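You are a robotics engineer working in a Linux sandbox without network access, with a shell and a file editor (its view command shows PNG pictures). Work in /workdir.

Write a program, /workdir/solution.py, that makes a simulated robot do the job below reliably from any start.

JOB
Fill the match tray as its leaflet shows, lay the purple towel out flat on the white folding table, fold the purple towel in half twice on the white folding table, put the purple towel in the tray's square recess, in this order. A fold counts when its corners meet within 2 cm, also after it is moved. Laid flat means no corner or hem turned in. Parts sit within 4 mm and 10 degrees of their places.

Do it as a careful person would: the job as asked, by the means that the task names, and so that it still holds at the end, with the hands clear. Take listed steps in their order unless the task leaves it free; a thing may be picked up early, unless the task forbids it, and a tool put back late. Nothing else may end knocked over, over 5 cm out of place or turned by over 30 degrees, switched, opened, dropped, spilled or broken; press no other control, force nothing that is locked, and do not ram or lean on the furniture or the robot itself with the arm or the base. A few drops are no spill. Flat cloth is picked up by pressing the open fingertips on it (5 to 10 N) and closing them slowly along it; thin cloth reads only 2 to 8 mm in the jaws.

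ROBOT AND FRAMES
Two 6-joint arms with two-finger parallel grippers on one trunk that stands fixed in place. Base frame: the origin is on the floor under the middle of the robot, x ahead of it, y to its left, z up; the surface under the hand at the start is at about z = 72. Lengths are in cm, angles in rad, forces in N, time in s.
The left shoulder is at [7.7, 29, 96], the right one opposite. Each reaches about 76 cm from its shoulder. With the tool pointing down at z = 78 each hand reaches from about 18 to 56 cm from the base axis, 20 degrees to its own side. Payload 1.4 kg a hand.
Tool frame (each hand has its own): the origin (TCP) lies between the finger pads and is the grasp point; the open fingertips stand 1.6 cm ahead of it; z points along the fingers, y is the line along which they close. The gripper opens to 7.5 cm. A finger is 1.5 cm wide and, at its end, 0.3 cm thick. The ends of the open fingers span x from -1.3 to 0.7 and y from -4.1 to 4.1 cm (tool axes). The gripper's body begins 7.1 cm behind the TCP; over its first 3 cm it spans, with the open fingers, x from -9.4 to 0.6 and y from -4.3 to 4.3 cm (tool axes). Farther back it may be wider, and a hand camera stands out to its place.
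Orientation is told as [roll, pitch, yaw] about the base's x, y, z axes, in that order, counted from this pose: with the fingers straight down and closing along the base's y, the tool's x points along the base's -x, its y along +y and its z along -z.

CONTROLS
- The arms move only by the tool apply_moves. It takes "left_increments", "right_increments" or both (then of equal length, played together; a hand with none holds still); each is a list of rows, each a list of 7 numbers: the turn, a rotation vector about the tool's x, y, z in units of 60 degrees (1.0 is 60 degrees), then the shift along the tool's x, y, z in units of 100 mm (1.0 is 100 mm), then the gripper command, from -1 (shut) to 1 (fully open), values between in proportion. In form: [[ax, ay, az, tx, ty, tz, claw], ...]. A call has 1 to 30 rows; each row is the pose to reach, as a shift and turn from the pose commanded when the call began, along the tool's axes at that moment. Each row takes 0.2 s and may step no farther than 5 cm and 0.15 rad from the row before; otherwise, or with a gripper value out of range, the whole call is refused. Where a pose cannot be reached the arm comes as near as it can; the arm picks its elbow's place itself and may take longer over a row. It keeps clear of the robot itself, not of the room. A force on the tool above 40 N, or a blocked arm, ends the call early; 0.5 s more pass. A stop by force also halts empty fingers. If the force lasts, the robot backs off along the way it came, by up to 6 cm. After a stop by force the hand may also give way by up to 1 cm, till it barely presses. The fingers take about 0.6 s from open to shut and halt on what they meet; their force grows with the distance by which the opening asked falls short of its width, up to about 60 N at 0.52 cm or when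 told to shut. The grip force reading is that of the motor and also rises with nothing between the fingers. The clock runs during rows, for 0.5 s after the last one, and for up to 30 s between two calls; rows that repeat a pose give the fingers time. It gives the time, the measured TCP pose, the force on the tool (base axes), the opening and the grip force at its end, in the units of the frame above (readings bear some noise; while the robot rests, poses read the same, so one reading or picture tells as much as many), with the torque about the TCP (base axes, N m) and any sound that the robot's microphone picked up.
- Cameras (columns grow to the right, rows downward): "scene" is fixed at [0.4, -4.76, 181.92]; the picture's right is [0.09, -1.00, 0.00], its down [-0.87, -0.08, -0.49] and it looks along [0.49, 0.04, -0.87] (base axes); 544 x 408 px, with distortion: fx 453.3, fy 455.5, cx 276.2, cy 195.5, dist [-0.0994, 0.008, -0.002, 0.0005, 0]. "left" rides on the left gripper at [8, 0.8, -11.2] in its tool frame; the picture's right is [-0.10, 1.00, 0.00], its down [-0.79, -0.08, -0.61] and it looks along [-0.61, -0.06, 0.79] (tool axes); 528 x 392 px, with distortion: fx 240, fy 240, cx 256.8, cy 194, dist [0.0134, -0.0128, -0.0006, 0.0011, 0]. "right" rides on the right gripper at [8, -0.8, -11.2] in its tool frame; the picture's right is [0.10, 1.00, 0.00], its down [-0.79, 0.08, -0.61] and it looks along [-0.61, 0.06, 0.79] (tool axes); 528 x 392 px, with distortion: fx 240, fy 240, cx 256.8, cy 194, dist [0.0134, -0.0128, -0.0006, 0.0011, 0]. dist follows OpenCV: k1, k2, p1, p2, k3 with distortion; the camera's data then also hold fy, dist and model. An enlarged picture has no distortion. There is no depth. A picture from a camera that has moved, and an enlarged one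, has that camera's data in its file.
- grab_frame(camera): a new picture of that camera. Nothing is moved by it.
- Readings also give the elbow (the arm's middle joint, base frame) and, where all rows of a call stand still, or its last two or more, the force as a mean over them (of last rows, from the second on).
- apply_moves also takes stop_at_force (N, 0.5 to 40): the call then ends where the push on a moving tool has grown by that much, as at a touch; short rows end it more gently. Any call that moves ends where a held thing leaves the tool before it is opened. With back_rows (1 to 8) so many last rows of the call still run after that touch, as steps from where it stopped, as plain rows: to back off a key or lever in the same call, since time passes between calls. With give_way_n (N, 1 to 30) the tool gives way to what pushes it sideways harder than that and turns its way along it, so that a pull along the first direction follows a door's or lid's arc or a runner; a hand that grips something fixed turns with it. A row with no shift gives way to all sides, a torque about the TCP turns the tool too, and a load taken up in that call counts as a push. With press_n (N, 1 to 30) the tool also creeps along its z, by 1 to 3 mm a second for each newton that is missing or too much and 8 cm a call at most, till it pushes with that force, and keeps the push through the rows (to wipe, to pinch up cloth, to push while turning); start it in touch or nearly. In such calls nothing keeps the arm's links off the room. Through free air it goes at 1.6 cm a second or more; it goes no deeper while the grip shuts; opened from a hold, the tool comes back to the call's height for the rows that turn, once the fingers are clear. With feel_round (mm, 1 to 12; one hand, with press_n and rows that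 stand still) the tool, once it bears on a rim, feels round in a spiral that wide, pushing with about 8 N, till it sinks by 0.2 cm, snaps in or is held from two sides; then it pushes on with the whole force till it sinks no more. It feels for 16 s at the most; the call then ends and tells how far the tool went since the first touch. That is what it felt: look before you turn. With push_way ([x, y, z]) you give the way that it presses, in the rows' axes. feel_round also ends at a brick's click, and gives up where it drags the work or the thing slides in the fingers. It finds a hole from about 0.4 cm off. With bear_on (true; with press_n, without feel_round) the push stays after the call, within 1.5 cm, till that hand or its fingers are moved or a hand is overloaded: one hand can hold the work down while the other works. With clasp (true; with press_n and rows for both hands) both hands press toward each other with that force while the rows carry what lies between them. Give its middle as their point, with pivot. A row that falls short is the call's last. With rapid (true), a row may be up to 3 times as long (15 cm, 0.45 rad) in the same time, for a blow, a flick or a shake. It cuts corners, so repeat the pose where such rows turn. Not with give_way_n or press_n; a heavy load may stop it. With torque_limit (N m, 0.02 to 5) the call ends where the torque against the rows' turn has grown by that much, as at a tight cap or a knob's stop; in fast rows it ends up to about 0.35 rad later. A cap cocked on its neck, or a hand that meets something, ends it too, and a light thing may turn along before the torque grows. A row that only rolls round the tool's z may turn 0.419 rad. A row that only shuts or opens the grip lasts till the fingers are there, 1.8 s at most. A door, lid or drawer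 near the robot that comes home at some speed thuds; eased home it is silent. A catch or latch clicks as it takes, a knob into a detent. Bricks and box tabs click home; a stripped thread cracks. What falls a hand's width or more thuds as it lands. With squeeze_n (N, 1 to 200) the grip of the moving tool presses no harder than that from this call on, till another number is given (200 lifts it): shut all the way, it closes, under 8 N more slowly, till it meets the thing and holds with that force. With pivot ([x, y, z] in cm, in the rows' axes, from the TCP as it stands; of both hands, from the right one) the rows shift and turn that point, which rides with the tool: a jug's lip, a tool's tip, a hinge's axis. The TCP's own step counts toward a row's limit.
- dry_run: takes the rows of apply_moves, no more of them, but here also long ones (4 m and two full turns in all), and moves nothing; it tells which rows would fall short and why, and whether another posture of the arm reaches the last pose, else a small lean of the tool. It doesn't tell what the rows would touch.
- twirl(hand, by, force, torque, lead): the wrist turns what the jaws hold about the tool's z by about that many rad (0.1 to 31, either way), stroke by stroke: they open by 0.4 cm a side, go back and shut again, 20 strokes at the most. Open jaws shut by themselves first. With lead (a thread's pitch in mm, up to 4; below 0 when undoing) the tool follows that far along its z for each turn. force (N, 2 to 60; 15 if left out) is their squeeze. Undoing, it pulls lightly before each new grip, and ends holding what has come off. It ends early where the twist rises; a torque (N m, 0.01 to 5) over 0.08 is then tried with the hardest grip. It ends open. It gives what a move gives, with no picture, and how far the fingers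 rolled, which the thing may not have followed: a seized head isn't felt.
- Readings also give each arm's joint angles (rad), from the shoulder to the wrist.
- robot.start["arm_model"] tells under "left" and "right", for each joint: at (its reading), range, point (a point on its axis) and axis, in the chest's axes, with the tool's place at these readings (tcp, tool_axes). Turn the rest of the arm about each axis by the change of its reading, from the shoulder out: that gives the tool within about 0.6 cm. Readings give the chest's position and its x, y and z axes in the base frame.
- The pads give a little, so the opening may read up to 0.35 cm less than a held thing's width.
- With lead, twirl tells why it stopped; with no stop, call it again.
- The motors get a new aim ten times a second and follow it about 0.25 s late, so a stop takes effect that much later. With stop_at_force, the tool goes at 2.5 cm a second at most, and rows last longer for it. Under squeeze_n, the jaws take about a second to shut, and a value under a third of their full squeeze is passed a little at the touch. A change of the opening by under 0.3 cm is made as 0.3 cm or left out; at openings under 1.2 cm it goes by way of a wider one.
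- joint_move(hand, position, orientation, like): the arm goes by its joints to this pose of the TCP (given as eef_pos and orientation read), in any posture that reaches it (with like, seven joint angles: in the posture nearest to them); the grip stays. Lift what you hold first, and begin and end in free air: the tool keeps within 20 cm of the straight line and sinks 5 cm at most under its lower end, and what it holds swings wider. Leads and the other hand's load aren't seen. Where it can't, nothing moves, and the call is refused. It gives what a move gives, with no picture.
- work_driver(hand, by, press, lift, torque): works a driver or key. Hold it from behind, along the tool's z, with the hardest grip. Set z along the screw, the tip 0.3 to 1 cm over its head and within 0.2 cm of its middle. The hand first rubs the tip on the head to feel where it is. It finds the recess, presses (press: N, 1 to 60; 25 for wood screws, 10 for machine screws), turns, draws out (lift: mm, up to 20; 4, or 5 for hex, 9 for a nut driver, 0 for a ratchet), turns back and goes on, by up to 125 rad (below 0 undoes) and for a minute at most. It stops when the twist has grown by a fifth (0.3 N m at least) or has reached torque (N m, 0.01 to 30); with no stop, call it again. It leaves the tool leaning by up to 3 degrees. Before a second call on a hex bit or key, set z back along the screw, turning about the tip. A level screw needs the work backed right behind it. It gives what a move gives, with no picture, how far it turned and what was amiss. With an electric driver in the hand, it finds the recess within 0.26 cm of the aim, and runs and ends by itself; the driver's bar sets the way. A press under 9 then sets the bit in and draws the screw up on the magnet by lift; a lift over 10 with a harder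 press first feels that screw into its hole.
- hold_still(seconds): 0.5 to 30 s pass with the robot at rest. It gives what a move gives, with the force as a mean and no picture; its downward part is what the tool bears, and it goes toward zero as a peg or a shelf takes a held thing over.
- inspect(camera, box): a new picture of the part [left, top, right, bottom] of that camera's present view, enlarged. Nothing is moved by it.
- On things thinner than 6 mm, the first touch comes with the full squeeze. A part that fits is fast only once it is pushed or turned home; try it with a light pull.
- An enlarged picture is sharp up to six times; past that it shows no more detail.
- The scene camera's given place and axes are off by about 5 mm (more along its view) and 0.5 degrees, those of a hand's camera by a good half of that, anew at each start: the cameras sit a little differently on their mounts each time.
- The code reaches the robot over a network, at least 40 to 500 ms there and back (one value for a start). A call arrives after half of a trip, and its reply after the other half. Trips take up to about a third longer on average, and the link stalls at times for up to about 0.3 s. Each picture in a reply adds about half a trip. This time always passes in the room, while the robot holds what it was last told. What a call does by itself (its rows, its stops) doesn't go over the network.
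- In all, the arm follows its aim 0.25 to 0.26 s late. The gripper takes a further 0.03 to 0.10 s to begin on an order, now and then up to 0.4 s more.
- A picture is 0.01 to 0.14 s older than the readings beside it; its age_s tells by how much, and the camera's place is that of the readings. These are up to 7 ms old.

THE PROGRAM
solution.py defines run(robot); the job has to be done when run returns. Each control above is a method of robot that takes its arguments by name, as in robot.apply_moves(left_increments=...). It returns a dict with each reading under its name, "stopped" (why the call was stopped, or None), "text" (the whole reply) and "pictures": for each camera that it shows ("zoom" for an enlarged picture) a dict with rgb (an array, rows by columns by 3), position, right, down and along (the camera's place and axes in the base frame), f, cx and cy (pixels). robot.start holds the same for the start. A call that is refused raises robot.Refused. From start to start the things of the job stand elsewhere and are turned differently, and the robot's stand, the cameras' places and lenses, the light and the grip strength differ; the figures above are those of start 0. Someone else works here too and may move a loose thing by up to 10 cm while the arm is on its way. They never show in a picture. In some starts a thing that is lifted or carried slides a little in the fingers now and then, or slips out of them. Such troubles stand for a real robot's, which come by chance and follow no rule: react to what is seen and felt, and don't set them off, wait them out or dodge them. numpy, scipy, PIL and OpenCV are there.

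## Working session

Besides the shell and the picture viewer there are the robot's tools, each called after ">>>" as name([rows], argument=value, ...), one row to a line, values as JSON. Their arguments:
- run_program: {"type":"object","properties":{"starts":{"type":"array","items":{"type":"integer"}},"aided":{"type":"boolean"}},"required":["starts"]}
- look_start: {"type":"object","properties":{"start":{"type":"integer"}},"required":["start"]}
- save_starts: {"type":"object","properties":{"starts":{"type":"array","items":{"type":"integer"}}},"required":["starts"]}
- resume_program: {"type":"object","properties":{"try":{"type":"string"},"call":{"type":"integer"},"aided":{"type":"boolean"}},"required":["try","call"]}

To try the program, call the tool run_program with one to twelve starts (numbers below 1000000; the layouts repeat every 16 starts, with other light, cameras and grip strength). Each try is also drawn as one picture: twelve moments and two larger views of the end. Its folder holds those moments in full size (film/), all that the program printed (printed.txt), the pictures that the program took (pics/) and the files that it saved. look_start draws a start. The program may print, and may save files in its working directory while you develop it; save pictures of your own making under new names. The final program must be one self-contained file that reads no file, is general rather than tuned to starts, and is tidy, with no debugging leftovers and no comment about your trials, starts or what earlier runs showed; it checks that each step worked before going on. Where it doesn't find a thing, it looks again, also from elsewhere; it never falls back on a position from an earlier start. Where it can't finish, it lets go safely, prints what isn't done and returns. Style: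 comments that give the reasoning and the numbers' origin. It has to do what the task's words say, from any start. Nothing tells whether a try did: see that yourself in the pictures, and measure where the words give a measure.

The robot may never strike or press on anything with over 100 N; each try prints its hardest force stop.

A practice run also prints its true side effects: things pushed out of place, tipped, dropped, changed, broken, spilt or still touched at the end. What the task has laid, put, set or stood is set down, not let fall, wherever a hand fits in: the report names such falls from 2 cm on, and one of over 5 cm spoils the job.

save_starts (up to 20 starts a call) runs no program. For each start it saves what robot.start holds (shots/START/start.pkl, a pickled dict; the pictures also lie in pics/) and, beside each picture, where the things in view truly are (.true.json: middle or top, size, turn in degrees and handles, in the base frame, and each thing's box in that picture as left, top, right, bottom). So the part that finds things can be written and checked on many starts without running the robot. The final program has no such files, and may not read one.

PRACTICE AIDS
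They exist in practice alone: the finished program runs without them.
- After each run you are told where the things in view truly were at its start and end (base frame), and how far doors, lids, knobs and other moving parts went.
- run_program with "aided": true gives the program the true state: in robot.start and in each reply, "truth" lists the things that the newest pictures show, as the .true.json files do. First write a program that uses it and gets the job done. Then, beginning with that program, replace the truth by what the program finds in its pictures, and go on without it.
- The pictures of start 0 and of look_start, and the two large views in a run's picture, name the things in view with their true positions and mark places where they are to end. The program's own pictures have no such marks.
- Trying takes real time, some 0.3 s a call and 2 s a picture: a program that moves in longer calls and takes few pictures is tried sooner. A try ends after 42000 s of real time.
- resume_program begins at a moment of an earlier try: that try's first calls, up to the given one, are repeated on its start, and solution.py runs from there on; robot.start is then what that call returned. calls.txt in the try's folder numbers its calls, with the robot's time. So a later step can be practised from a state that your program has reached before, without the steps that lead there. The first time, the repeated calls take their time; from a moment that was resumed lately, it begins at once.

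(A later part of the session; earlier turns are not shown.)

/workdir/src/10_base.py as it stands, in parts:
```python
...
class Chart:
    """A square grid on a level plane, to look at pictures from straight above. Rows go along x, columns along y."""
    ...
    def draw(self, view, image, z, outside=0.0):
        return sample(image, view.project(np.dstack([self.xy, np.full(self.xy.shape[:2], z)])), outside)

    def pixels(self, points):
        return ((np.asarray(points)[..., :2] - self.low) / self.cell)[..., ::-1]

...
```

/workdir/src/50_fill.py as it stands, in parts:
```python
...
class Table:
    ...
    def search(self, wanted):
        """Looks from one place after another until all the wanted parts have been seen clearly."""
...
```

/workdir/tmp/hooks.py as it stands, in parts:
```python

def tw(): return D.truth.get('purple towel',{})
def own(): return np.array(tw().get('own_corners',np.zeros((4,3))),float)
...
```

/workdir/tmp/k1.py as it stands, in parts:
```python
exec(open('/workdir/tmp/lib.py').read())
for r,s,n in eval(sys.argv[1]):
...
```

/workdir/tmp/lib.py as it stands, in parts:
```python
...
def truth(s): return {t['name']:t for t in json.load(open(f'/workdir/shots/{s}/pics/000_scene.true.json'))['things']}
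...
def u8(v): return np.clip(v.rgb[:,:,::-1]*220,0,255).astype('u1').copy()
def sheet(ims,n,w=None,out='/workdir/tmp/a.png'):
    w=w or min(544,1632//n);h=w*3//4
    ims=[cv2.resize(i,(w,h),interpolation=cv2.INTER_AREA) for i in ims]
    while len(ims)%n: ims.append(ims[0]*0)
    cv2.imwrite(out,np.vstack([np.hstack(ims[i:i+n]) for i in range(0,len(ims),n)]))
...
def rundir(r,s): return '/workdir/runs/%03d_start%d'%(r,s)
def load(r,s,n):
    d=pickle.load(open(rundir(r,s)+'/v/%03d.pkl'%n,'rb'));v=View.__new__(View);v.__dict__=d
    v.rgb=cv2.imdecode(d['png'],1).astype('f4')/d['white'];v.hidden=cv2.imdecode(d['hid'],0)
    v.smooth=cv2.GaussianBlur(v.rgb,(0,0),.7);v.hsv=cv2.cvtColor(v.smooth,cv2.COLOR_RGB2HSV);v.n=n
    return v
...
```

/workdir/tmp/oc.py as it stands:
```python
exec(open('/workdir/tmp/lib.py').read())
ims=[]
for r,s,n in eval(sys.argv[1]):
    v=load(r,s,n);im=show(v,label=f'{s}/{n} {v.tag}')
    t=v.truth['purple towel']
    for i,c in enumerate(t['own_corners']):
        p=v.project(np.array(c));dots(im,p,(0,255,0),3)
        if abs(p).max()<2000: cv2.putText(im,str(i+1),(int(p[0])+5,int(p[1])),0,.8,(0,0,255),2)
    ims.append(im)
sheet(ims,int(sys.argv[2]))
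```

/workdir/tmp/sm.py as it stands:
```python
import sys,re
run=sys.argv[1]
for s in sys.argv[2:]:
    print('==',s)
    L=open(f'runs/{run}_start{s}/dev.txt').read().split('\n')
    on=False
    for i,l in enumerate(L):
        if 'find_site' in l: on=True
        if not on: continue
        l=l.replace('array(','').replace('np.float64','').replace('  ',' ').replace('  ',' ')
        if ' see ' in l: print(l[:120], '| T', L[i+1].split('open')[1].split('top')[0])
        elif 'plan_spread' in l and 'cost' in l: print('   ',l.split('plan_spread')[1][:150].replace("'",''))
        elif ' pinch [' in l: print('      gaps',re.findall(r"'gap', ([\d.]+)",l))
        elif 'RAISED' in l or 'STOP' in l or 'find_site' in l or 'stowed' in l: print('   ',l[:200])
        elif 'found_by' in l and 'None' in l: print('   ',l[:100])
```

```bash
cd /workdir; python tmp/sm.py 011 7 9 5 | grep -v "spread RAISED\|pinch RAISED" | cut -c1-150
```

```text
== 7
    [ 667.8 1885 p129] find_site [41. 24. 72.] -8.0
[ 667.8 1890 p131] see folds None area 269 seen 1.00 miss 201.99 wavy 3.25 False err False  | T  0.43 
     [(2, [58.34, 9.63])), (1, [47.09, -0.14]))] [cost, 2.3, way, (-1.0), [(left, (-4, 25), (37, 10)), (right, (30, 37), (82, 37))]]
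      gaps ['0.41', '0.42']
[ 721.1 2196 p137] see folds None area 535 seen 1.00 miss 1.42 wavy 0.63 False err False  | T  0.83 
     [(2, [53.15, 12.05])), (2, [56.96, 34.79]))] [cost, 2.0, way, (1.0), [(left, (-54, 10), (-53, 10)), (right, (31, 43), (37, 37))]]
      gaps ['0.34', '0.0']
    [ 747.6 2306 p139] follow RAISED Mishap()
[ 761.4 2359 p141] see folds None area 546 seen 1.00 miss 1.19 wavy 0.66 False err False  | T  0.85 
     [(2, [54.49, 12.56])), (2, [57.74, 35.05]))] [cost, 2.8, way, (1.0), [(left, (-56, 10), (-53, 10)), (right, (43, 43), (47, 37))]]
      gaps ['0.34', '0.0']
    [ 790.1 2497 p143] follow RAISED Mishap()
[ 803.9 2541 p145] see folds None area 548 seen 1.00 miss 1.18 wavy 0.62 False err False  | T  0.85 
     [(2, [55.6, 12.7])), (2, [58.56, 35.11]))] [cost, 3.0, way, (1.0), [(left, (-56, 10), (-53, 10)), (right, (47, 43), (47, 37))]]
    [ 822.0 2610 p147] found_by right [55.6 12.7 72. ] None to true None
[ 835.2 2662 p149] see folds None area 548 seen 1.00 miss 1.18 wavy 0.61 False err False  | T  0.85 
     [(2, [33.25, 38.26])), (1, [31.24, 22.09]))] [cost, 1.3, way, (-1.0), [(left, (41, 10), (37, 10)), (right, (87, 31), (82, 31))]]
      gaps ['0.29', '0.41']
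[ 886.7 2981 p155] see folds None area 623 seen 1.00 miss 2.24 wavy 0.68 False err False  | T  0.96 
     [(2, [53.41, 10.67])), (2, [56.85, 35.42]))] [cost, 1.9, way, (1.0), [(left, (-54, 10), (-53, 10)), (right, (36, 37), (37, 37))]]
      gaps ['0.29', '0.36']
[ 937.7 3236 p161] see folds None area 656 seen 1.00 miss 0.39 wavy 0.08 ([25.72, 25.86]), [25.35, 25.6 ])) err [0.76 0. | T  1.0 
      gaps ['0.28', '0.38']
[ 984.1 3638 p169] see folds 1 area 323 seen 1.00 miss 0.63 wavy 0.26 ([12.43, 12.79]), [25.7 , 25.53])) err [10.91 12.1 | T  0.52 
      gaps ['0.62']
[1014.2 3841 p174] see folds 2 area 155 seen 1.00 miss 0.78 wavy 0.18 ([12.06, 12.57]), [12.36, 12.95])) err [11.3 16.33 | T  0.27 
      gaps ['0.38']
    [1053.5 4206 p182] stowed False END [[-18.3, 16.7, 72.9], [-17.6, 16.5, 72.3], [-11.5, -5.9, 73.1], [-11.7, -5.5, 74.3]] maxH 23.60 max3 23.60 top
[1057.4 4219 p184] see folds 2 area 276 seen 1.00 miss 1.03 wavy 0.36 ([11.64, 12.16]), [24.03, 23.1 ])) err [ 0.43 11.7 | T  0.46 
     [(2, [ 33.51, -39.05])), (2, [ 28.31, -16.05]))] [cost, 2.2, way, (1.0), [(left, (-43, 10), (-63, 10)), (right, (56, 25), (37, 37))]]
      gaps ['0.48', '0.43']
[1112.6 4800 p190] see folds None area 333 seen 1.00 miss 0.91 wavy 0.19 ([12.18, 13.84]), [25.17, 26.14])) err [11.32 1 | T  0.52 
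     [(2, [37.78, 11.87])), (2, [44.09, 36.36]))] [cost, 1.2, way, (-1.0), [(left, (33, 10), (37, 10)), (right, (-238, 31), (-233, 10))]]
      gaps ['0.22', '0.21']
    [1143.3 5120 p192] follow RAISED Mishap()
    [1147.1 5191 p192] PLAY STOP fell short [('right', [ 58.88, -23.17, 99.2 ]), [ 57.66, -32.96, 98.34]))]
    [1149.7 5251 p192] PLAY STOP fell short [('left', [ 50.95, 17.71, 101.16]), [ 51.07, 23.37, 101.58]))]
    [1153.2 5306 p192] PLAY STOP fell short [('left', [43.8 , 20.07, 81.28]), [41.46, 19.09, 76.47]))]
    [1156.6 5348 p192] PLAY STOP fell short [('left', [35.09, 32.39, 78.36]), [41.53, 26.87, 83.76]))]
    [1160.4 5393 p192] PLAY STOP fell short [('left', [20.52, 52.77, 95.29]), [21.35, 54.44, 95.77])), ('right', [ 27.54, -57.17, 104.82]), [ 34.64, -
[1166.1 5458 p195] see folds None area 6 seen 0.69 miss 9.00 wavy 9.00 False err False  | T  0.36 
     [(2, [ 23.08, -53.64]))] [cost, 1.4, way, (1.0), [(right, (61, 10), (27, 37))]]
    [1174.4 5478 p196] found_by right [ 23.08 -53.64 72. ] None to true NoneTraceback (most recent call last):
  File "/workdir/tmp/sm.py", line 11, in <module>
    if ' see ' in l: print(l[:120], '| T', L[i+1].split('open')[1].split('top')[0])
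                                           ~~~~~~~~~~~~~~~~~~~~^^^
IndexError: list index out of range
```

```bash
cd /workdir; sed -i "s/if ' see ' in l: print/if ' see ' in l and 'RAISED' not in l: print/; s/if 'RAISED' in l or/if 'RAISED' in l and 'spread R' not in l and 'pinch R' not in l or/" tmp/sm.py; python tmp/sm.py 011 9 5 8 | cut -c1-150
```

```text
== 9
    [ 740.5 2091 p133] find_site [45. 29. 72.] -40.0
[ 760.2 2142 p137] see folds None area 164 seen 1.00 miss 27.93 wavy 3.65 False err False  | T  0.36 
     [(2, [ 54.89, -11.95])), (2, [55.77, 6.57]))] [cost, 7.2, way, (-0.8), [(left, (-89, 43), (-95, 10)), (right, (-218, 2), (65, 43))]]
    [ 779.9 2195 p138] found_by left [55.77 6.57 72. ] None to true None
[ 810.8 2279 p143] see folds None area 166 seen 1.00 miss 21297.83 wavy 3.75 False err False  | T  0.36 
     [(2, [62.83, 9.06]))] [cost, 2.4, way, (0.8), [(left, (-23, 37), (-55, 31))]]
      gaps ['0.29']
[ 848.7 2611 p149] see folds None area 209 seen 1.00 miss 3.72 wavy 4.70 False err False  | T  0.49 
     [(2, [50.1 , 50.25]))] [cost, 1.3, way, (0.8), [(left, (-18, 10), (-55, 31))]]
      gaps ['0.31']
[ 890.3 2953 p155] see folds None area 189 seen 1.00 miss 3.50 wavy 0.85 False err False  | T  0.32 
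     [(2, [54.86, 42.38]))] [cost, 1.3, way, (0.8), [(left, (-87, 10), (-55, 31))]]
      gaps ['0.0']
    [ 909.2 3035 p156] follow RAISED Mishap()
[ 923.8 3070 p159] see folds None area 186 seen 1.00 miss 3.64 wavy 0.82 False err False  | T  0.32 
     [(2, [43.27, 46.37]))] [cost, 1.3, way, (0.8), [(left, (-269, 10), (-55, 31))]]
      gaps ['0.21']
[ 970.2 3533 p165] see folds None area 222 seen 1.00 miss 88.30 wavy 3.13 False err False  | T  0.44 
     [(2, [38.69, 39.39]))] [cost, 1.5, way, (0.8), [(left, (-46, 10), (55, 31))]]
      gaps ['0.55']
[1010.3 3956 p171] see folds None area 268 seen 1.00 miss 5.79 wavy 2.19 False err False  | T  0.43 
     [(2, [41.33, 42.48]))] [cost, 1.3, way, (0.8), [(left, (52, 10), (-55, 31))]]
      gaps ['0.23']
[1052.2 4292 p177] see folds None area 247 seen 1.00 miss 9.00 wavy 9.00 False err False  | T  0.44 
     [(2, [45.8 , 49.55]))] [cost, 1.3, way, (0.8), [(left, (4, 10), (-55, 31))]]
      gaps ['0.39']
[1091.2 4783 p183] see folds None area 292 seen 1.00 miss 29.04 wavy 3.61 False err False  | T  0.55 
     [(2, [40.21, 38.29]))] [cost, 1.3, way, (0.8), [(left, (89, 10), (-55, 31))]]
      gaps ['0.21']
    [1119.3 5192 p184] follow RAISED Mishap()
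[1125.7 5394 p186] see folds None area 323 seen 0.95 miss 9.00 wavy 9.00 False err False  | T  0.16 
     [(2, [ 8.72, 71.54]))] [cost, 2.2, way, (0.8), [(left, (-26, 10), (-235, -15))]]
    [1135.7 5463 p187] found_by left [ 8.72 71.54 72. ] None to true None
    [1175.1 5580 p194] see RAISED Trouble('the towel was not found')
== 5
    [ 601.4 1718 p126] find_site [40. 8. 72.] 0.0
[ 621.5 1782 p130] see folds None area 174 seen 1.00 miss 11.92 wavy 3.89 False err False  | T  0.36 
     [(2, [57.36, 3.95]))] [cost, 0.6, way, (1.0), [(left, (-26, 25), (-45, 10))]]
      gaps ['0.41']
[ 663.9 2003 p136] see folds None area 340 seen 1.00 miss 4.25 wavy 0.75 False err False  | T  0.52 
     [(2, [30.14, 30.27])), (1, [24.95, 18.96]))] [cost, 2.9, way, (-1.0), [(left, (17, 10), (35, 2)), (right, (65, 43), (90, 43))]]
      gaps ['0.33', '0.41']
[ 736.2 2331 p144] see folds None area 439 seen 1.00 miss 0.67 wavy 0.36 ([25.76, 25.92]), [19.31, 15.27])) err [5.49 1. | T  0.67 
     [(2, [54.45, 20.48])), (1, [53.86, 9.57]))] [cost, 6.9, way, (1.0), [(left, (-92, 43), (-85, 43)), (right, (77, 43), (80, 43))]]
      gaps ['0.44', '0.41']
[ 809.6 2805 p152] see folds None area 304 seen 1.00 miss 0.26 wavy 0.61 False err False  | T  0.53 
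     [(2, [26.87, 6.11])), (2, [51.4 , 11.32]))] [cost, 1.2, way, (1.0), [(left, (-134, 10), (-45, 10)), (right, (-45, 2), (35, 18))]]
    [ 822.0 2847 p152] PLAY STOP fell short [('left', [51.55, 16.32, 86.33]), [50.54, 11.3 , 79.53]))]
[ 851.9 2920 p156] see folds None area 303 seen 1.00 miss 0.30 wavy 0.32 ([24.9 , 25.02]), [ 8.97, 16.36])) err [5.19 0. | T  0.53 
     [(2, [27.01, 6.05])), (2, [51.48, 11.21]))] [cost, 1.1, way, (1.0), [(left, (-132, 10), (-45, 10)), (right, (-45, 2), (35, 18))]]
    [ 863.9 2957 p156] PLAY STOP fell short [('left', [51.61, 16.39, 86.33]), [50.59, 11.14, 79.53]))]
[ 893.9 3029 p160] see folds None area 305 seen 1.00 miss 0.24 wavy 0.35 ([25.04, 25.36]), [ 8.8 , 16.36])) err [5.56 0. | T  0.53 
     [(2, [51.71, 11.27])), (1, [28.6 , 6.16]))] [cost, 1.7, way, (1.0), [(left, (-127, 18), (-35, 10)), (right, (1, 2), (-270, 25))]]
    [ 906.3 3057 p160] PLAY STOP fell short [('left', [52.76, 17.62, 86.83]), [51.43, 11.46, 80.44]))]
[ 935.9 3126 p164] see folds None area 301 seen 1.00 miss 0.25 wavy 0.34 ([25.08, 25.03]), [ 8.82, 16.32])) err [5.24 0. | T  0.53 
     [(2, [51.53, 11.4 ])), (1, [28.39, 6.19]))] [cost, 1.8, way, (1.0), [(left, (-124, 18), (-35, 10)), (right, (-6, 2), (-270, 25))]]
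    [ 948.0 3158 p164] PLAY STOP fell short [('left', [52.35, 17.04, 86.51]), [50.97, 11.65, 79.64]))]
[ 977.8 3232 p168] see folds None area 302 seen 1.00 miss 0.25 wavy 0.61 False err False  | T  0.53 
     [(2, [53.17, 16.5 ])), (2, [28.77, 22.52]))] [cost, 3.0, way, (1.0), [(left, (29, 2), (-45, 10)), (right, (46, 43), (25, 18))]]
    [ 988.0 3258 p168] PLAY STOP fell short [('right', [39.02, 11.5 , 92.94]), [52.19, 16.29, 79.13]))]
[1018.2 3351 p172] see folds None area 303 seen 1.00 miss 0.25 wavy 0.36 ([25.13, 25.15]), [ 8.84, 16.36])) err [5.35 0. | T  0.53 
     [(2, [53.72, 20.24])), (2, [28.11, 16.26]))] [cost, 1.7, way, (-1.0), [(left, (-48, 10), (45, 2)), (right, (-235, 31), (-225, 25))]]
    [1030.7 3387 p172] PLAY STOP fell short [('right', [32.25, 6.7 , 97.26]), [29.48, 16.9 , 79.68]))]
    [1034.4 3400 p172] PLAY STOP fell short [('left', [33.72, 52.11, 96.96]), [33.84, 52.68, 95.45])), ('right', [ 44.57, -36.49, 98.85]), [ 44.03, -3
[1054.7 3454 p176] see folds None area 316 seen 1.00 miss 1.27 wavy 1.90 False err False  | T  0.53 
     [(2, [28.7 , 23.19])), (1, [26.79, 9.01]))] [cost, 1.9, way, (-1.0), [(left, (34, 10), (45, 2)), (right, (74, 31), (90, 37))]]
      gaps ['0.33', '0.41']
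[1123.5 3945 p184] see folds None area 330 seen 1.00 miss 253.31 wavy 2.50 False err False  | T  0.56 
     [(2, [53.91, 10.22])), (2, [29.04, 20.11]))] [cost, 1.5, way, (1.0), [(left, (36, 10), (-45, 10)), (right, (60, 43), (45, 18))]]
    [1141.2 4006 p184] PLAY STOP fell short [('right', [37.34, 7.3 , 94.88]), [53.17, 10.36, 79.18]))]
[1170.9 4091 p188] see folds None area 330 seen 1.00 miss 856.44 wavy 2.45 False err False  | T  0.56 
     [(2, [53.45, 19.98]))] [cost, 0.0, way, (1.0), [(left, (-51, 10), (-45, 10))]]
      gaps ['0.44']
[1240.3 4439 p195] see folds None area 249 seen 1.00 miss 72.17 wavy 3.52 False err False  | T  0.45 
     [(2, [31.39, 8.07]))] [cost, 0.0, way, (1.0), [(left, (-122, 10), (-45, 10))]]
      gaps ['0.22']
[1303.9 5047 p201] see folds None area 199 seen 1.00 miss 2.49 wavy 1.26 False err False  | T  0.32 
     [(2, [29.08, 11.33])), (2, [51.98, 19.33]))] [cost, 1.0, way, (1.0), [(left, (-70, 18), (-45, 10)), (right, (-24, 2), (45, 25))]]
      gaps ['0.33', '0.33']
[1372.4 5570 p209] see folds None area 568 seen 0.95 miss 4.60 wavy 3.95 False err False  | T  0.98 
     [(2, [52.74, -3.54])), (2, [52.98, 20.82]))] [cost, 0.5, way, (1.0), [(left, (-52, 10), (-45, 10)), (right, (45, 18), (45, 18))]]
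      gaps ['0.3', '0.22']
[1417.8 6040 p215] see folds None area 641 seen 1.00 miss 0.72 wavy 0.21 ([25.73, 24.92]), [25.43, 25.18])) err [0.66 0. | T  1.0 
      gaps ['0.41', '0.3']
    [1442.7 6247 p217] STOPPED stopped in row 5 (right hand): the held thing left the tool; the commanded pose is now the measured one
    [1442.7 6247 p217] PLAY STOP stopped in row 5 (right hand): the held thing left the tool; the commanded pose is now the measured one [('left', [51
    [1442.7 6247 p217] follow RAISED Mishap()
    [1442.7 6247 p217] fold RAISED Mishap()
== 8
    [ 759.5 2096 p133] find_site [42. 11. 72.] -8.0
[ 781.7 2145 p137] see folds None area 168 seen 1.00 miss 83.97 wavy 3.85 False err False  | T  0.36 
     [(2, [60.54, -7.98])), (2, [57.34, 4.18]))] [cost, 6.1, way, (1.0), [(left, (-64, 43), (-93, 43)), (right, (85, 43), (47, 43))]]
    [ 798.0 2196 p139] found_by right [60.54 -7.98 72. ] None to true None
[ 831.0 2284 p143] see folds None area 166 seen 1.00 miss 46.66 wavy 3.78 False err False  | T  0.36 
     [(2, [57.34, 4.18]))] [cost, 0.7, way, (1.0), [(left, (-24, 25), (-53, 10))]]
      gaps ['0.3']
[ 876.9 2554 p149] see folds None area 304 seen 1.00 miss 4.26 wavy 4.86 False err False  | T  0.48 
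     [(2, [35.43, 12.77])), (2, [33.7 , 33.42]))] [cost, 0.6, way, (-1.0), [(left, (13, 10), (37, 2)), (right, (74, 10), (-43, 10))]]
      gaps ['0.22', '0.44']
[ 951.5 3069 p157] see folds None area 281 seen 1.00 miss 4.73 wavy 2.55 False err False  | T  0.45 
     [(2, [51.46, 6.21])), (1, [37.87, 17.09]))] [cost, 2.2, way, (1.0), [(left, (-43, 10), (-98, 18)), (right, (-265, 43), (37, 37))]]
    [ 961.2 3091 p157] PLAY STOP fell short [('left', [37.38, 16.24, 82.86]), [37.36, 15.91, 79.51]))]
[ 993.8 3178 p161] see folds None area 281 seen 1.00 miss 4.28 wavy 2.48 False err False  | T  0.45 
     [(2, [30.85, 4.56])), (2, [31.81, 21.28]))] [cost, 1.9, way, (-1.0), [(left, (26, 2), (37, -15)), (right, (-14, 10), (-33, 10))]]
      gaps ['0.22', '0.49']
[1069.0 3751 p169] see folds None area 248 seen 1.00 miss 63.20 wavy 3.29 False err False  | T  0.41 
     [(2, [50.62, 5.16])), (2, [32.03, 21.44]))] [cost, 1.0, way, (1.0), [(left, (2, 10), (-53, 10)), (right, (-266, 25), (37, 18))]]
      gaps ['0.24', '0.31']
[1137.5 4152 p177] see folds None area 556 seen 1.00 miss 21.95 wavy 4.93 False err False  | T  0.97 
     [(2, [51.84, -2.42])), (2, [27.89, 2.32]))] [cost, 3.2, way, (1.0), [(left, (-101, 37), (-13, 10)), (right, (-59, 10), (37, 18))]]
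    [1148.6 4192 p177] PLAY STOP fell short [('left', [52.45, 1.33, 85.65]), [51.34, -0.93, 80.98]))]
[1180.7 4298 p181] see folds None area 558 seen 1.00 miss 21.94 wavy 4.92 False err False  | T  0.97 
     [(2, [51.93, -2.46])), (2, [27.89, 2.32]))] [cost, 3.3, way, (1.0), [(left, (-100, 31), (-13, 10)), (right, (-59, 2), (37, 18))]]
    [1194.2 4343 p181] PLAY STOP fell short [('left', [52.84, 2.04, 85.86]), [51.01, -1.06, 79.73]))]
[1226.2 4452 p185] see folds None area 559 seen 1.00 miss 22.83 wavy 4.97 False err False  | T  0.97 
     [(2, [57.23, 21.1 ])), (2, [31.38, 15.85]))] [cost, 1.6, way, (-1.0), [(left, (-66, 18), (37, 10)), (right, (-229, 31), (-243, 10))]]
    [1240.8 4506 p185] PLAY STOP fell short [('right', [35.31, 9.64, 92.47]), [33.88, 16.93, 86.52]))]
[1274.2 4661 p189] see folds None area 559 seen 1.00 miss 20.63 wavy 5.44 False err False  | T  0.97 
     [(2, [27.89, 2.32])), (2, [32.63, 25.19]))] [cost, 0.0, way, (-1.0), [(left, (39, 10), (37, 10)), (right, (-239, 10), (-233, 10))]]
      gaps ['0.43', '0.22']
[1352.2 5385 p197] see folds None area 580 seen 1.00 miss 0.39 wavy 2.30 False err False  | T  0.98 
     [(2, [52.89, -2.33])), (2, [56.52, 21.91]))] [cost, 0.5, way, (1.0), [(left, (-58, 10), (-53, 10)), (right, (41, 18), (37, 18))]]
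      gaps ['0.4', '0.34']
[1401.6 5809 p203] see folds None area 623 seen 1.00 miss 0.78 wavy 0.32 ([25.24, 25.08]), [25.55, 23.93])) err [0.38 0. | T  0.97 
     [(2, [28.39, 1.26])), (2, [53.56, -3.01]))] [cost, 0.9, way, (-1.0), [(left, (-58, 10), (-123, 10)), (right, (49, 18), (-53, 10))]]
      gaps ['0.33', '0.31']
[1482.4 6535 p211] see folds None area 569 seen 1.00 miss 4.44 wavy 4.57 False err False  | T  0.97 
     [(2, [52.5 , -3.61])), (2, [56.84, 20.54]))] [cost, 0.9, way, (1.0), [(left, (-51, 10), (-53, 18)), (right, (37, 18), (37, 18))]]
      gaps ['0.42', '0.23']
[1554.1 6862 p219] see folds None area 562 seen 1.00 miss 1.52 wavy 5.17 False err False  | T  0.98 
     [(2, [52.26, -2.63])), (2, [28.21, 1.52]))] [cost, 3.1, way, (1.0), [(left, (-97, 37), (-13, 10)), (right, (-58, 10), (37, 18))]]
    [1567.7 6912 p219] PLAY STOP fell short [('right', [33.98, 3.56, 96.49]), [31.8 , 3.98, 88.84]))]
    [1568.8 6918 p219] PLAY STOP fell short [('left', [51.57, -0.86, 82.83]), [49.87, 38.05, 94.15])), ('right', [34.86, 2.64, 96.33]), [ 36.99, -49.5
[1594.9 7030 p223] see folds None area 605 seen 1.00 miss 17.66 wavy 5.40 False err False  | T  0.98 
     [(2, [31.58, 26.22])), (1, [28.64, 5.72]))] [cost, 3.2, way, (-1.0), [(left, (41, 10), (37, -7)), (right, (-263, 37), (-48, 10))]]
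    [1605.7 7075 p225] found_by right [28.64 5.72 72. ] None to true None
[1640.0 7222 p229] see folds None area 559 seen 1.00 miss 1.64 wavy 5.20 False err False  | T  0.98 
     [(2, [52.23, -2.54])), (2, [28.22, 1.6 ]))] [cost, 3.1, way, (1.0), [(left, (-98, 37), (-13, 10)), (right, (-58, 10), (37, 18))]]
    [1653.9 7270 p229] PLAY STOP fell short [('right', [34.12, 3.64, 96.65]), [31.86, 4.08, 88.86]))]
    [1654.9 7274 p229] PLAY STOP fell short [('left', [51.56, -0.74, 81.57]), [49.8 , 38.11, 94.15])), ('right', [34.89, 2.55, 96.01]), [ 31.22, -49.6
```

```bash
cd /workdir; cat > tmp/rounds.py <<'EOF'
# rounds.py RUN "starts" ncols [first last] : top-down charts of each round's last picture with true corners and the hold chosen
exec(open('/workdir/tmp/lib.py').read())
import re
run=int(sys.argv[1]);ims=[];lo,hi=(int(sys.argv[4]),int(sys.argv[5])) if len(sys.argv)>4 else (0,99)
for s in eval(sys.argv[2]):
    L=open(rundir(run,s)+'/dev.txt').read().split('\n');k=-1
    for i,l in enumerate(L):
        if ' see folds' not in l: continue
        k+=1
        if not lo<=k<=hi: continue
        n=int(re.search(r' p(\d+)\]',l)[1])-1;v=load(run,s,n);t=v.truth['purple towel'];m=np.array(t['centre'])
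        ch=Chart(m-21,m+21,.13);im=np.clip(ch.draw(v,v.rgb,72.4)[:,:,::-1]*230,0,255).astype('u1')[::-1,::-1].copy();N=im.shape[0]
        P=lambda p:(N-1-ch.pixels(np.array(p,float))).round().astype(int).tolist()
        own=eval(re.search(r'(\[\[.*\]\])',L[i+1])[1])
        for j,c in enumerate(own): cv2.circle(im,P(c),3,(0,255,0),-1);cv2.putText(im,str(j+1),P(c),0,.6,(0,0,255),2)
        for l2 in L[i+2:]:
            if ' see folds' in l2: break
            if 'plan_spread' in l2 and 'cost' in l2:
                for kk,x,y in re.findall(r'\((\d), array\(\[\s*([-\d.]+)\s*,\s*([-\d.]+)\s*\]',l2): cv2.circle(im,P([float(x),float(y)]),10,(255,200,0) if kk=='2' else (0,200,255),2)
        cv2.putText(im,f"{s}/{n} {v.cam[0]} {L[i+1].split('open')[1].split('top')[0]}",(3,18),0,.6,(0,0,0),2);ims.append(im)
n=int(sys.argv[3]);w=min(324,1620//n);ims=[cv2.resize(i,(w,w),interpolation=cv2.INTER_AREA) for i in ims]
while len(ims)%n: ims.append(ims[0]*0)
cv2.imwrite('/workdir/tmp/a.png',np.vstack([np.hstack(ims[i:i+n]) for i in range(0,len(ims),n)]))
EOF
python tmp/rounds.py 11 "[3,6,11,9]" 6 0 5
```

```text
(no output)
```

View /workdir/tmp/a.png

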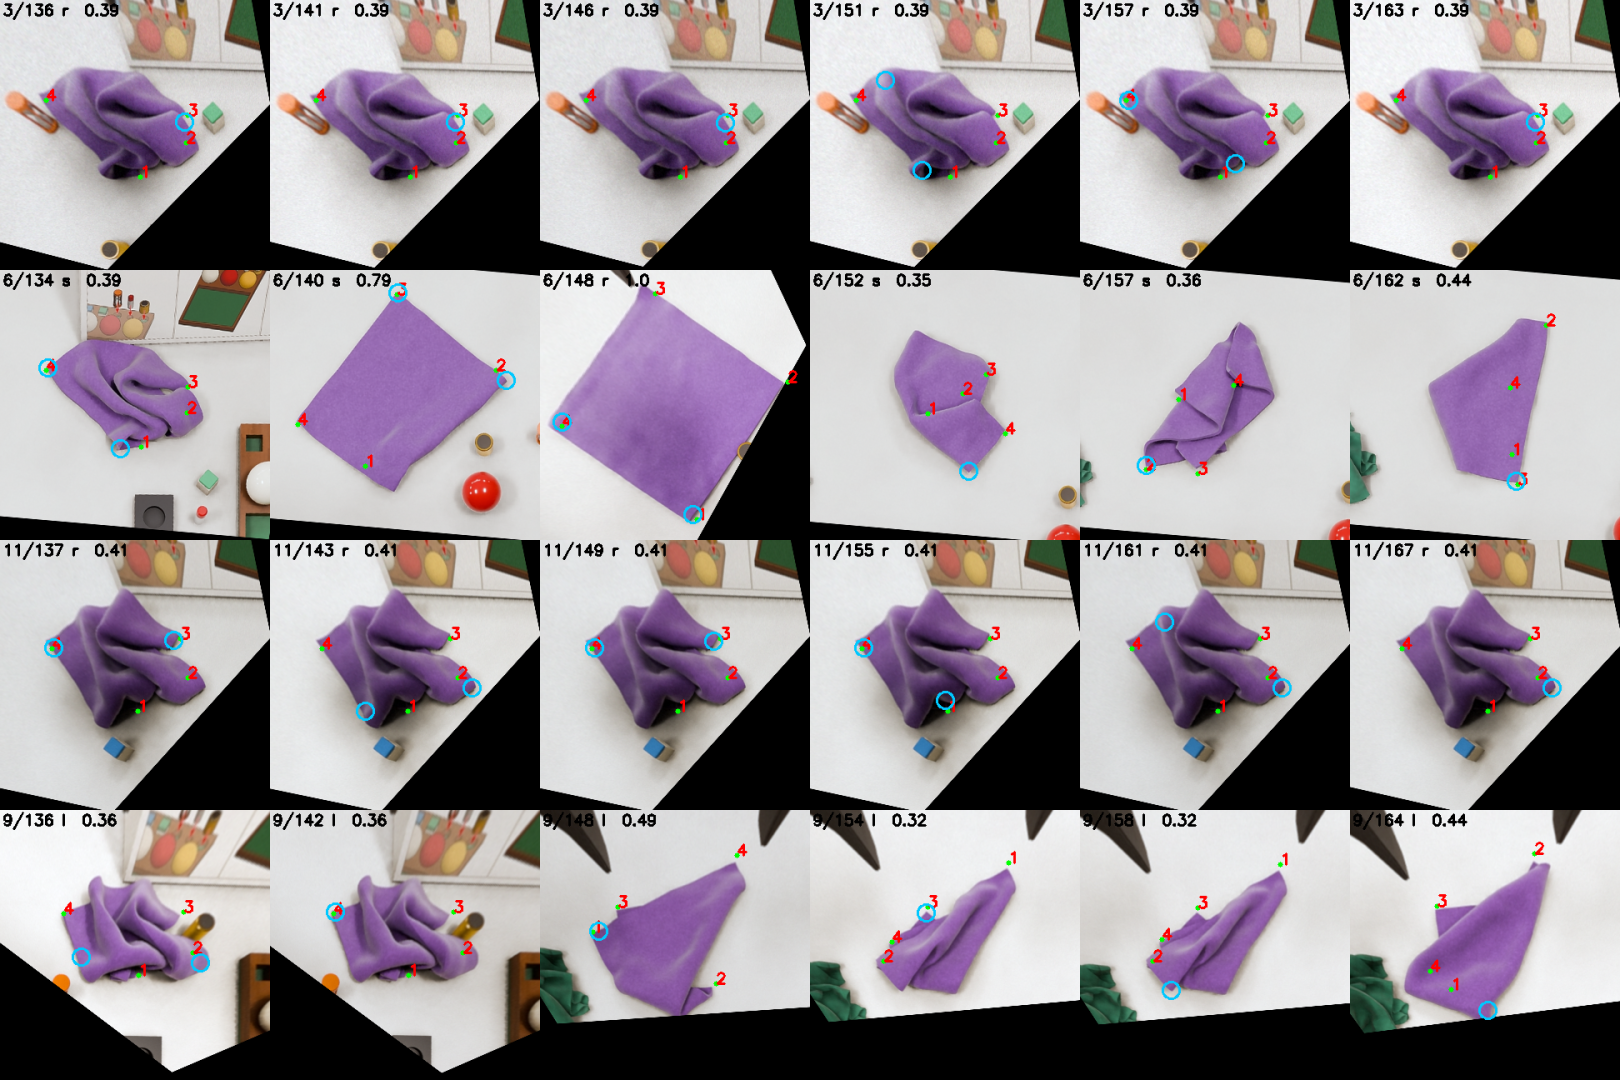

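```bash
cd /workdir; grep -h -B2 "pinch \[" runs/011_start7/dev.txt | sed -n '1,24p' | cut -c1-330 | sed 's/array//g'; for s in 0 1 3 5 6 7 8 9 11 20 21 28; do grep -h "pinch \[" runs/011_start$s/dev.txt | python -c "
import sys,re
from numpy import array
for l in sys.stdin:
    for a in eval(l.split('pinch ')[1]): print($s,a[0][0],a[1],'gap',a[3],'offz',a[7][2],'Fz',a[9][2])
"; done | awk '$6<0.225' 
```

```text
[ 683.7 1924 p132] found_by left [58.34  9.63 72.  ] [-0.94  0.73  0.  ] to true [ 0.9  -0.07  0.8 ]
[ 683.7 1925 p133] found_by right [47.09 -0.14 72.  ] [-0.69  1.22  0.  ] to true [ 2.   -5.58  0.3 ]
[ 691.6 1977 p133] pinch [('left', (-4, 25), 'gap', 0.41, 'tip', ([57.01,  8.53, 71.57]), 'off', ([-0.24,  0.47, -0.73]), 'F', ([-2.33,  2.01,  7.4 ])), ('right', (30, 37), 'gap', 0.42, 'tip', ([47.84, -0.37, 72.78]), 'off', ([0.3 , 0.55, 0.48]), 'F', ([-0.85,  0.27,  7.89]))]
--
[ 738.0 2234 p138] found_by left [56.96 34.79 72.  ] [-0.97  0.78  0.  ] to true [ 1.12 -0.27  0.6 ]
[ 738.0 2236 p139] found_by right [53.15 12.05 72.  ] [1.44 1.47 0.  ] to true [-1.19  1.38  0.5 ]
[ 745.4 2283 p139] pinch [('left', (-54, 10), 'gap', 0.34, 'tip', ([54.27, 34.29, 71.67]), 'off', ([ 0.15,  0.07, -0.63]), 'F', ([3.18, 0.63, 5.63])), ('right', (31, 43), 'gap', 0.0, 'tip', ([53.92, 15.87, 72.57]), 'off', ([0.5 , 0.36, 0.27]), 'F', ([-1.67, -1.62,  9.79]))]
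--
[ 779.9 2415 p142] found_by left [57.74 35.05 72.  ] [-0.94  0.88  0.  ] to true [ 0.8  -0.33  1.1 ]
[ 779.9 2417 p143] found_by right [54.49 12.56 72.  ] [1.05 2.05 0.  ] to true [-1.23  0.19  0.3 ]
[ 787.9 2475 p143] pinch [('left', (-56, 10), 'gap', 0.34, 'tip', ([55.04, 34.66, 71.69]), 'off', ([ 0.15,  0.02, -0.61]), 'F', ([2.92, 0.96, 6.08])), ('right', (43, 43), 'gap', 0.0, 'tip', ([54.74, 16.86, 72.65]), 'off', ([0.57, 0.36, 0.35]), 'F', ([-1.87, -2.29,  8.88]))]
--
[ 850.5 2715 p150] found_by left [33.25 38.26 72.  ] [-1.53  0.52  0.  ] to true [1.48 0.11 0.3 ]
[ 850.5 2718 p151] found_by right [31.24 22.09 72.  ] [-0.8   0.04  0.  ] to true [ 3.86 -1.23  0.3 ]
[ 858.4 2795 p151] pinch [('left', (41, 10), 'gap', 0.29, 'tip', ([32.86, 37.31, 72.13]), 'off', ([-0.36,  0.27, -0.17]), 'F', ([-1.81,  1.48,  7.43])), ('right', (87, 31), 'gap', 0.41, 'tip', ([32.83, 22.49, 73.16]), 'off', ([0.09, 0.47, 0.86]), 'F', ([-2.19, -3.52, 11.11]))]
--
[ 903.8 3017 p156] found_by left [56.85 35.42 72.  ] [-1.02  0.92  0.  ] to true [ 0.97 -0.34  1.1 ]
[ 903.8 3019 p157] found_by right [53.41 10.67 72.  ] [0.29 1.1  0.  ] to true [-0.21 -0.67  0.3 ]
[ 911.4 3055 p157] pinch [('left', (-54, 10), 'gap', 0.29, 'tip', ([54.05, 35.07, 71.71]), 'off', ([ 0.09,  0.08, -0.59]), 'F', ([3.2 , 1.25, 5.18])), ('right', (36, 37), 'gap', 0.36, 'tip', ([52.81, 13.67, 72.61]), 'off', ([0.46, 0.03, 0.31]), 'F', ([-2.59, -3.42,  9.37]))]
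--
[ 951.7 3278 p162] found_by left [57.29 33.66 72.  ] [-1.13  0.33  0.  ] to true [0.94 0.01 1.4 ]
[ 951.7 3280 p163] found_by right [51.24  9.04 72.  ] [0.21 1.22 0.  ] to true [-0.14 -0.46  0.3 ]
[ 959.4 3333 p163] pinch [('left', (-248, 10), 'gap', 0.28, 'tip', ([54.21, 32.72, 71.68]), 'off', ([ 0.09, -0.14, -0.62]), 'F', ([2.43, 0.49, 4.79])), ('right', (32, 31), 'gap', 0.38, 'tip', ([50.63, 12.39, 72.56]), 'off', ([0.4 , 0.16, 0.26]), 'F', ([-1.09, -1.96,  8.8 ]))]
--
0 r (-257, 43) gap 0.11 offz 0.81 Fz 10.06
0 r (-258, 31) gap 0.11 offz 0.7 Fz 11.2
0 r (89, 43) gap 0.13 offz 0.69 Fz 9.62
3 l (28, 37) gap 0.0 offz -0.21 Fz 7.18
5 l (-122, 10) gap 0.22 offz 0.2 Fz 7.76
5 r (45, 18) gap 0.22 offz 0.24 Fz 7.71
6 l (-116, -15) gap 0.11 offz -0.17 Fz 6.73
6 l (14, 10) gap 0.06 offz 0.21 Fz 8.78
6 l (65, 10) gap 0.0 offz 0.14 Fz 10.32
7 r (31, 43) gap 0.0 offz 0.27 Fz 9.79
7 r (43, 43) gap 0.0 offz 0.35 Fz 8.88
7 l (33, 10) gap 0.22 offz -0.22 Fz 7.22
7 r (-238, 31) gap 0.21 offz 0.34 Fz 10.15
8 l (13, 10) gap 0.22 offz -0.19 Fz 7.78
8 l (26, 2) gap 0.22 offz -0.12 Fz 6.63
8 r (-239, 10) gap 0.22 offz 0.09 Fz 7.72
9 l (-87, 10) gap 0.0 offz -0.13 Fz 6.63
9 l (-269, 10) gap 0.21 offz 0.11 Fz 9.44
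9 l (89, 10) gap 0.21 offz -0.4 Fz 7.84
21 l (-68, 43) gap 0.03 offz 0.23 Fz 8.08
28 r (55, 18) gap 0.0 offz 0.37 Fz 9.1
```

```bash
cd /workdir; python tmp/oc.py "[(11,7,136),(11,7,138),(11,7,142),(11,7,146),(11,28,30),(11,28,32),(11,20,18),(11,20,22),(11,0,146)]" 3
```

```text
(no output)
```

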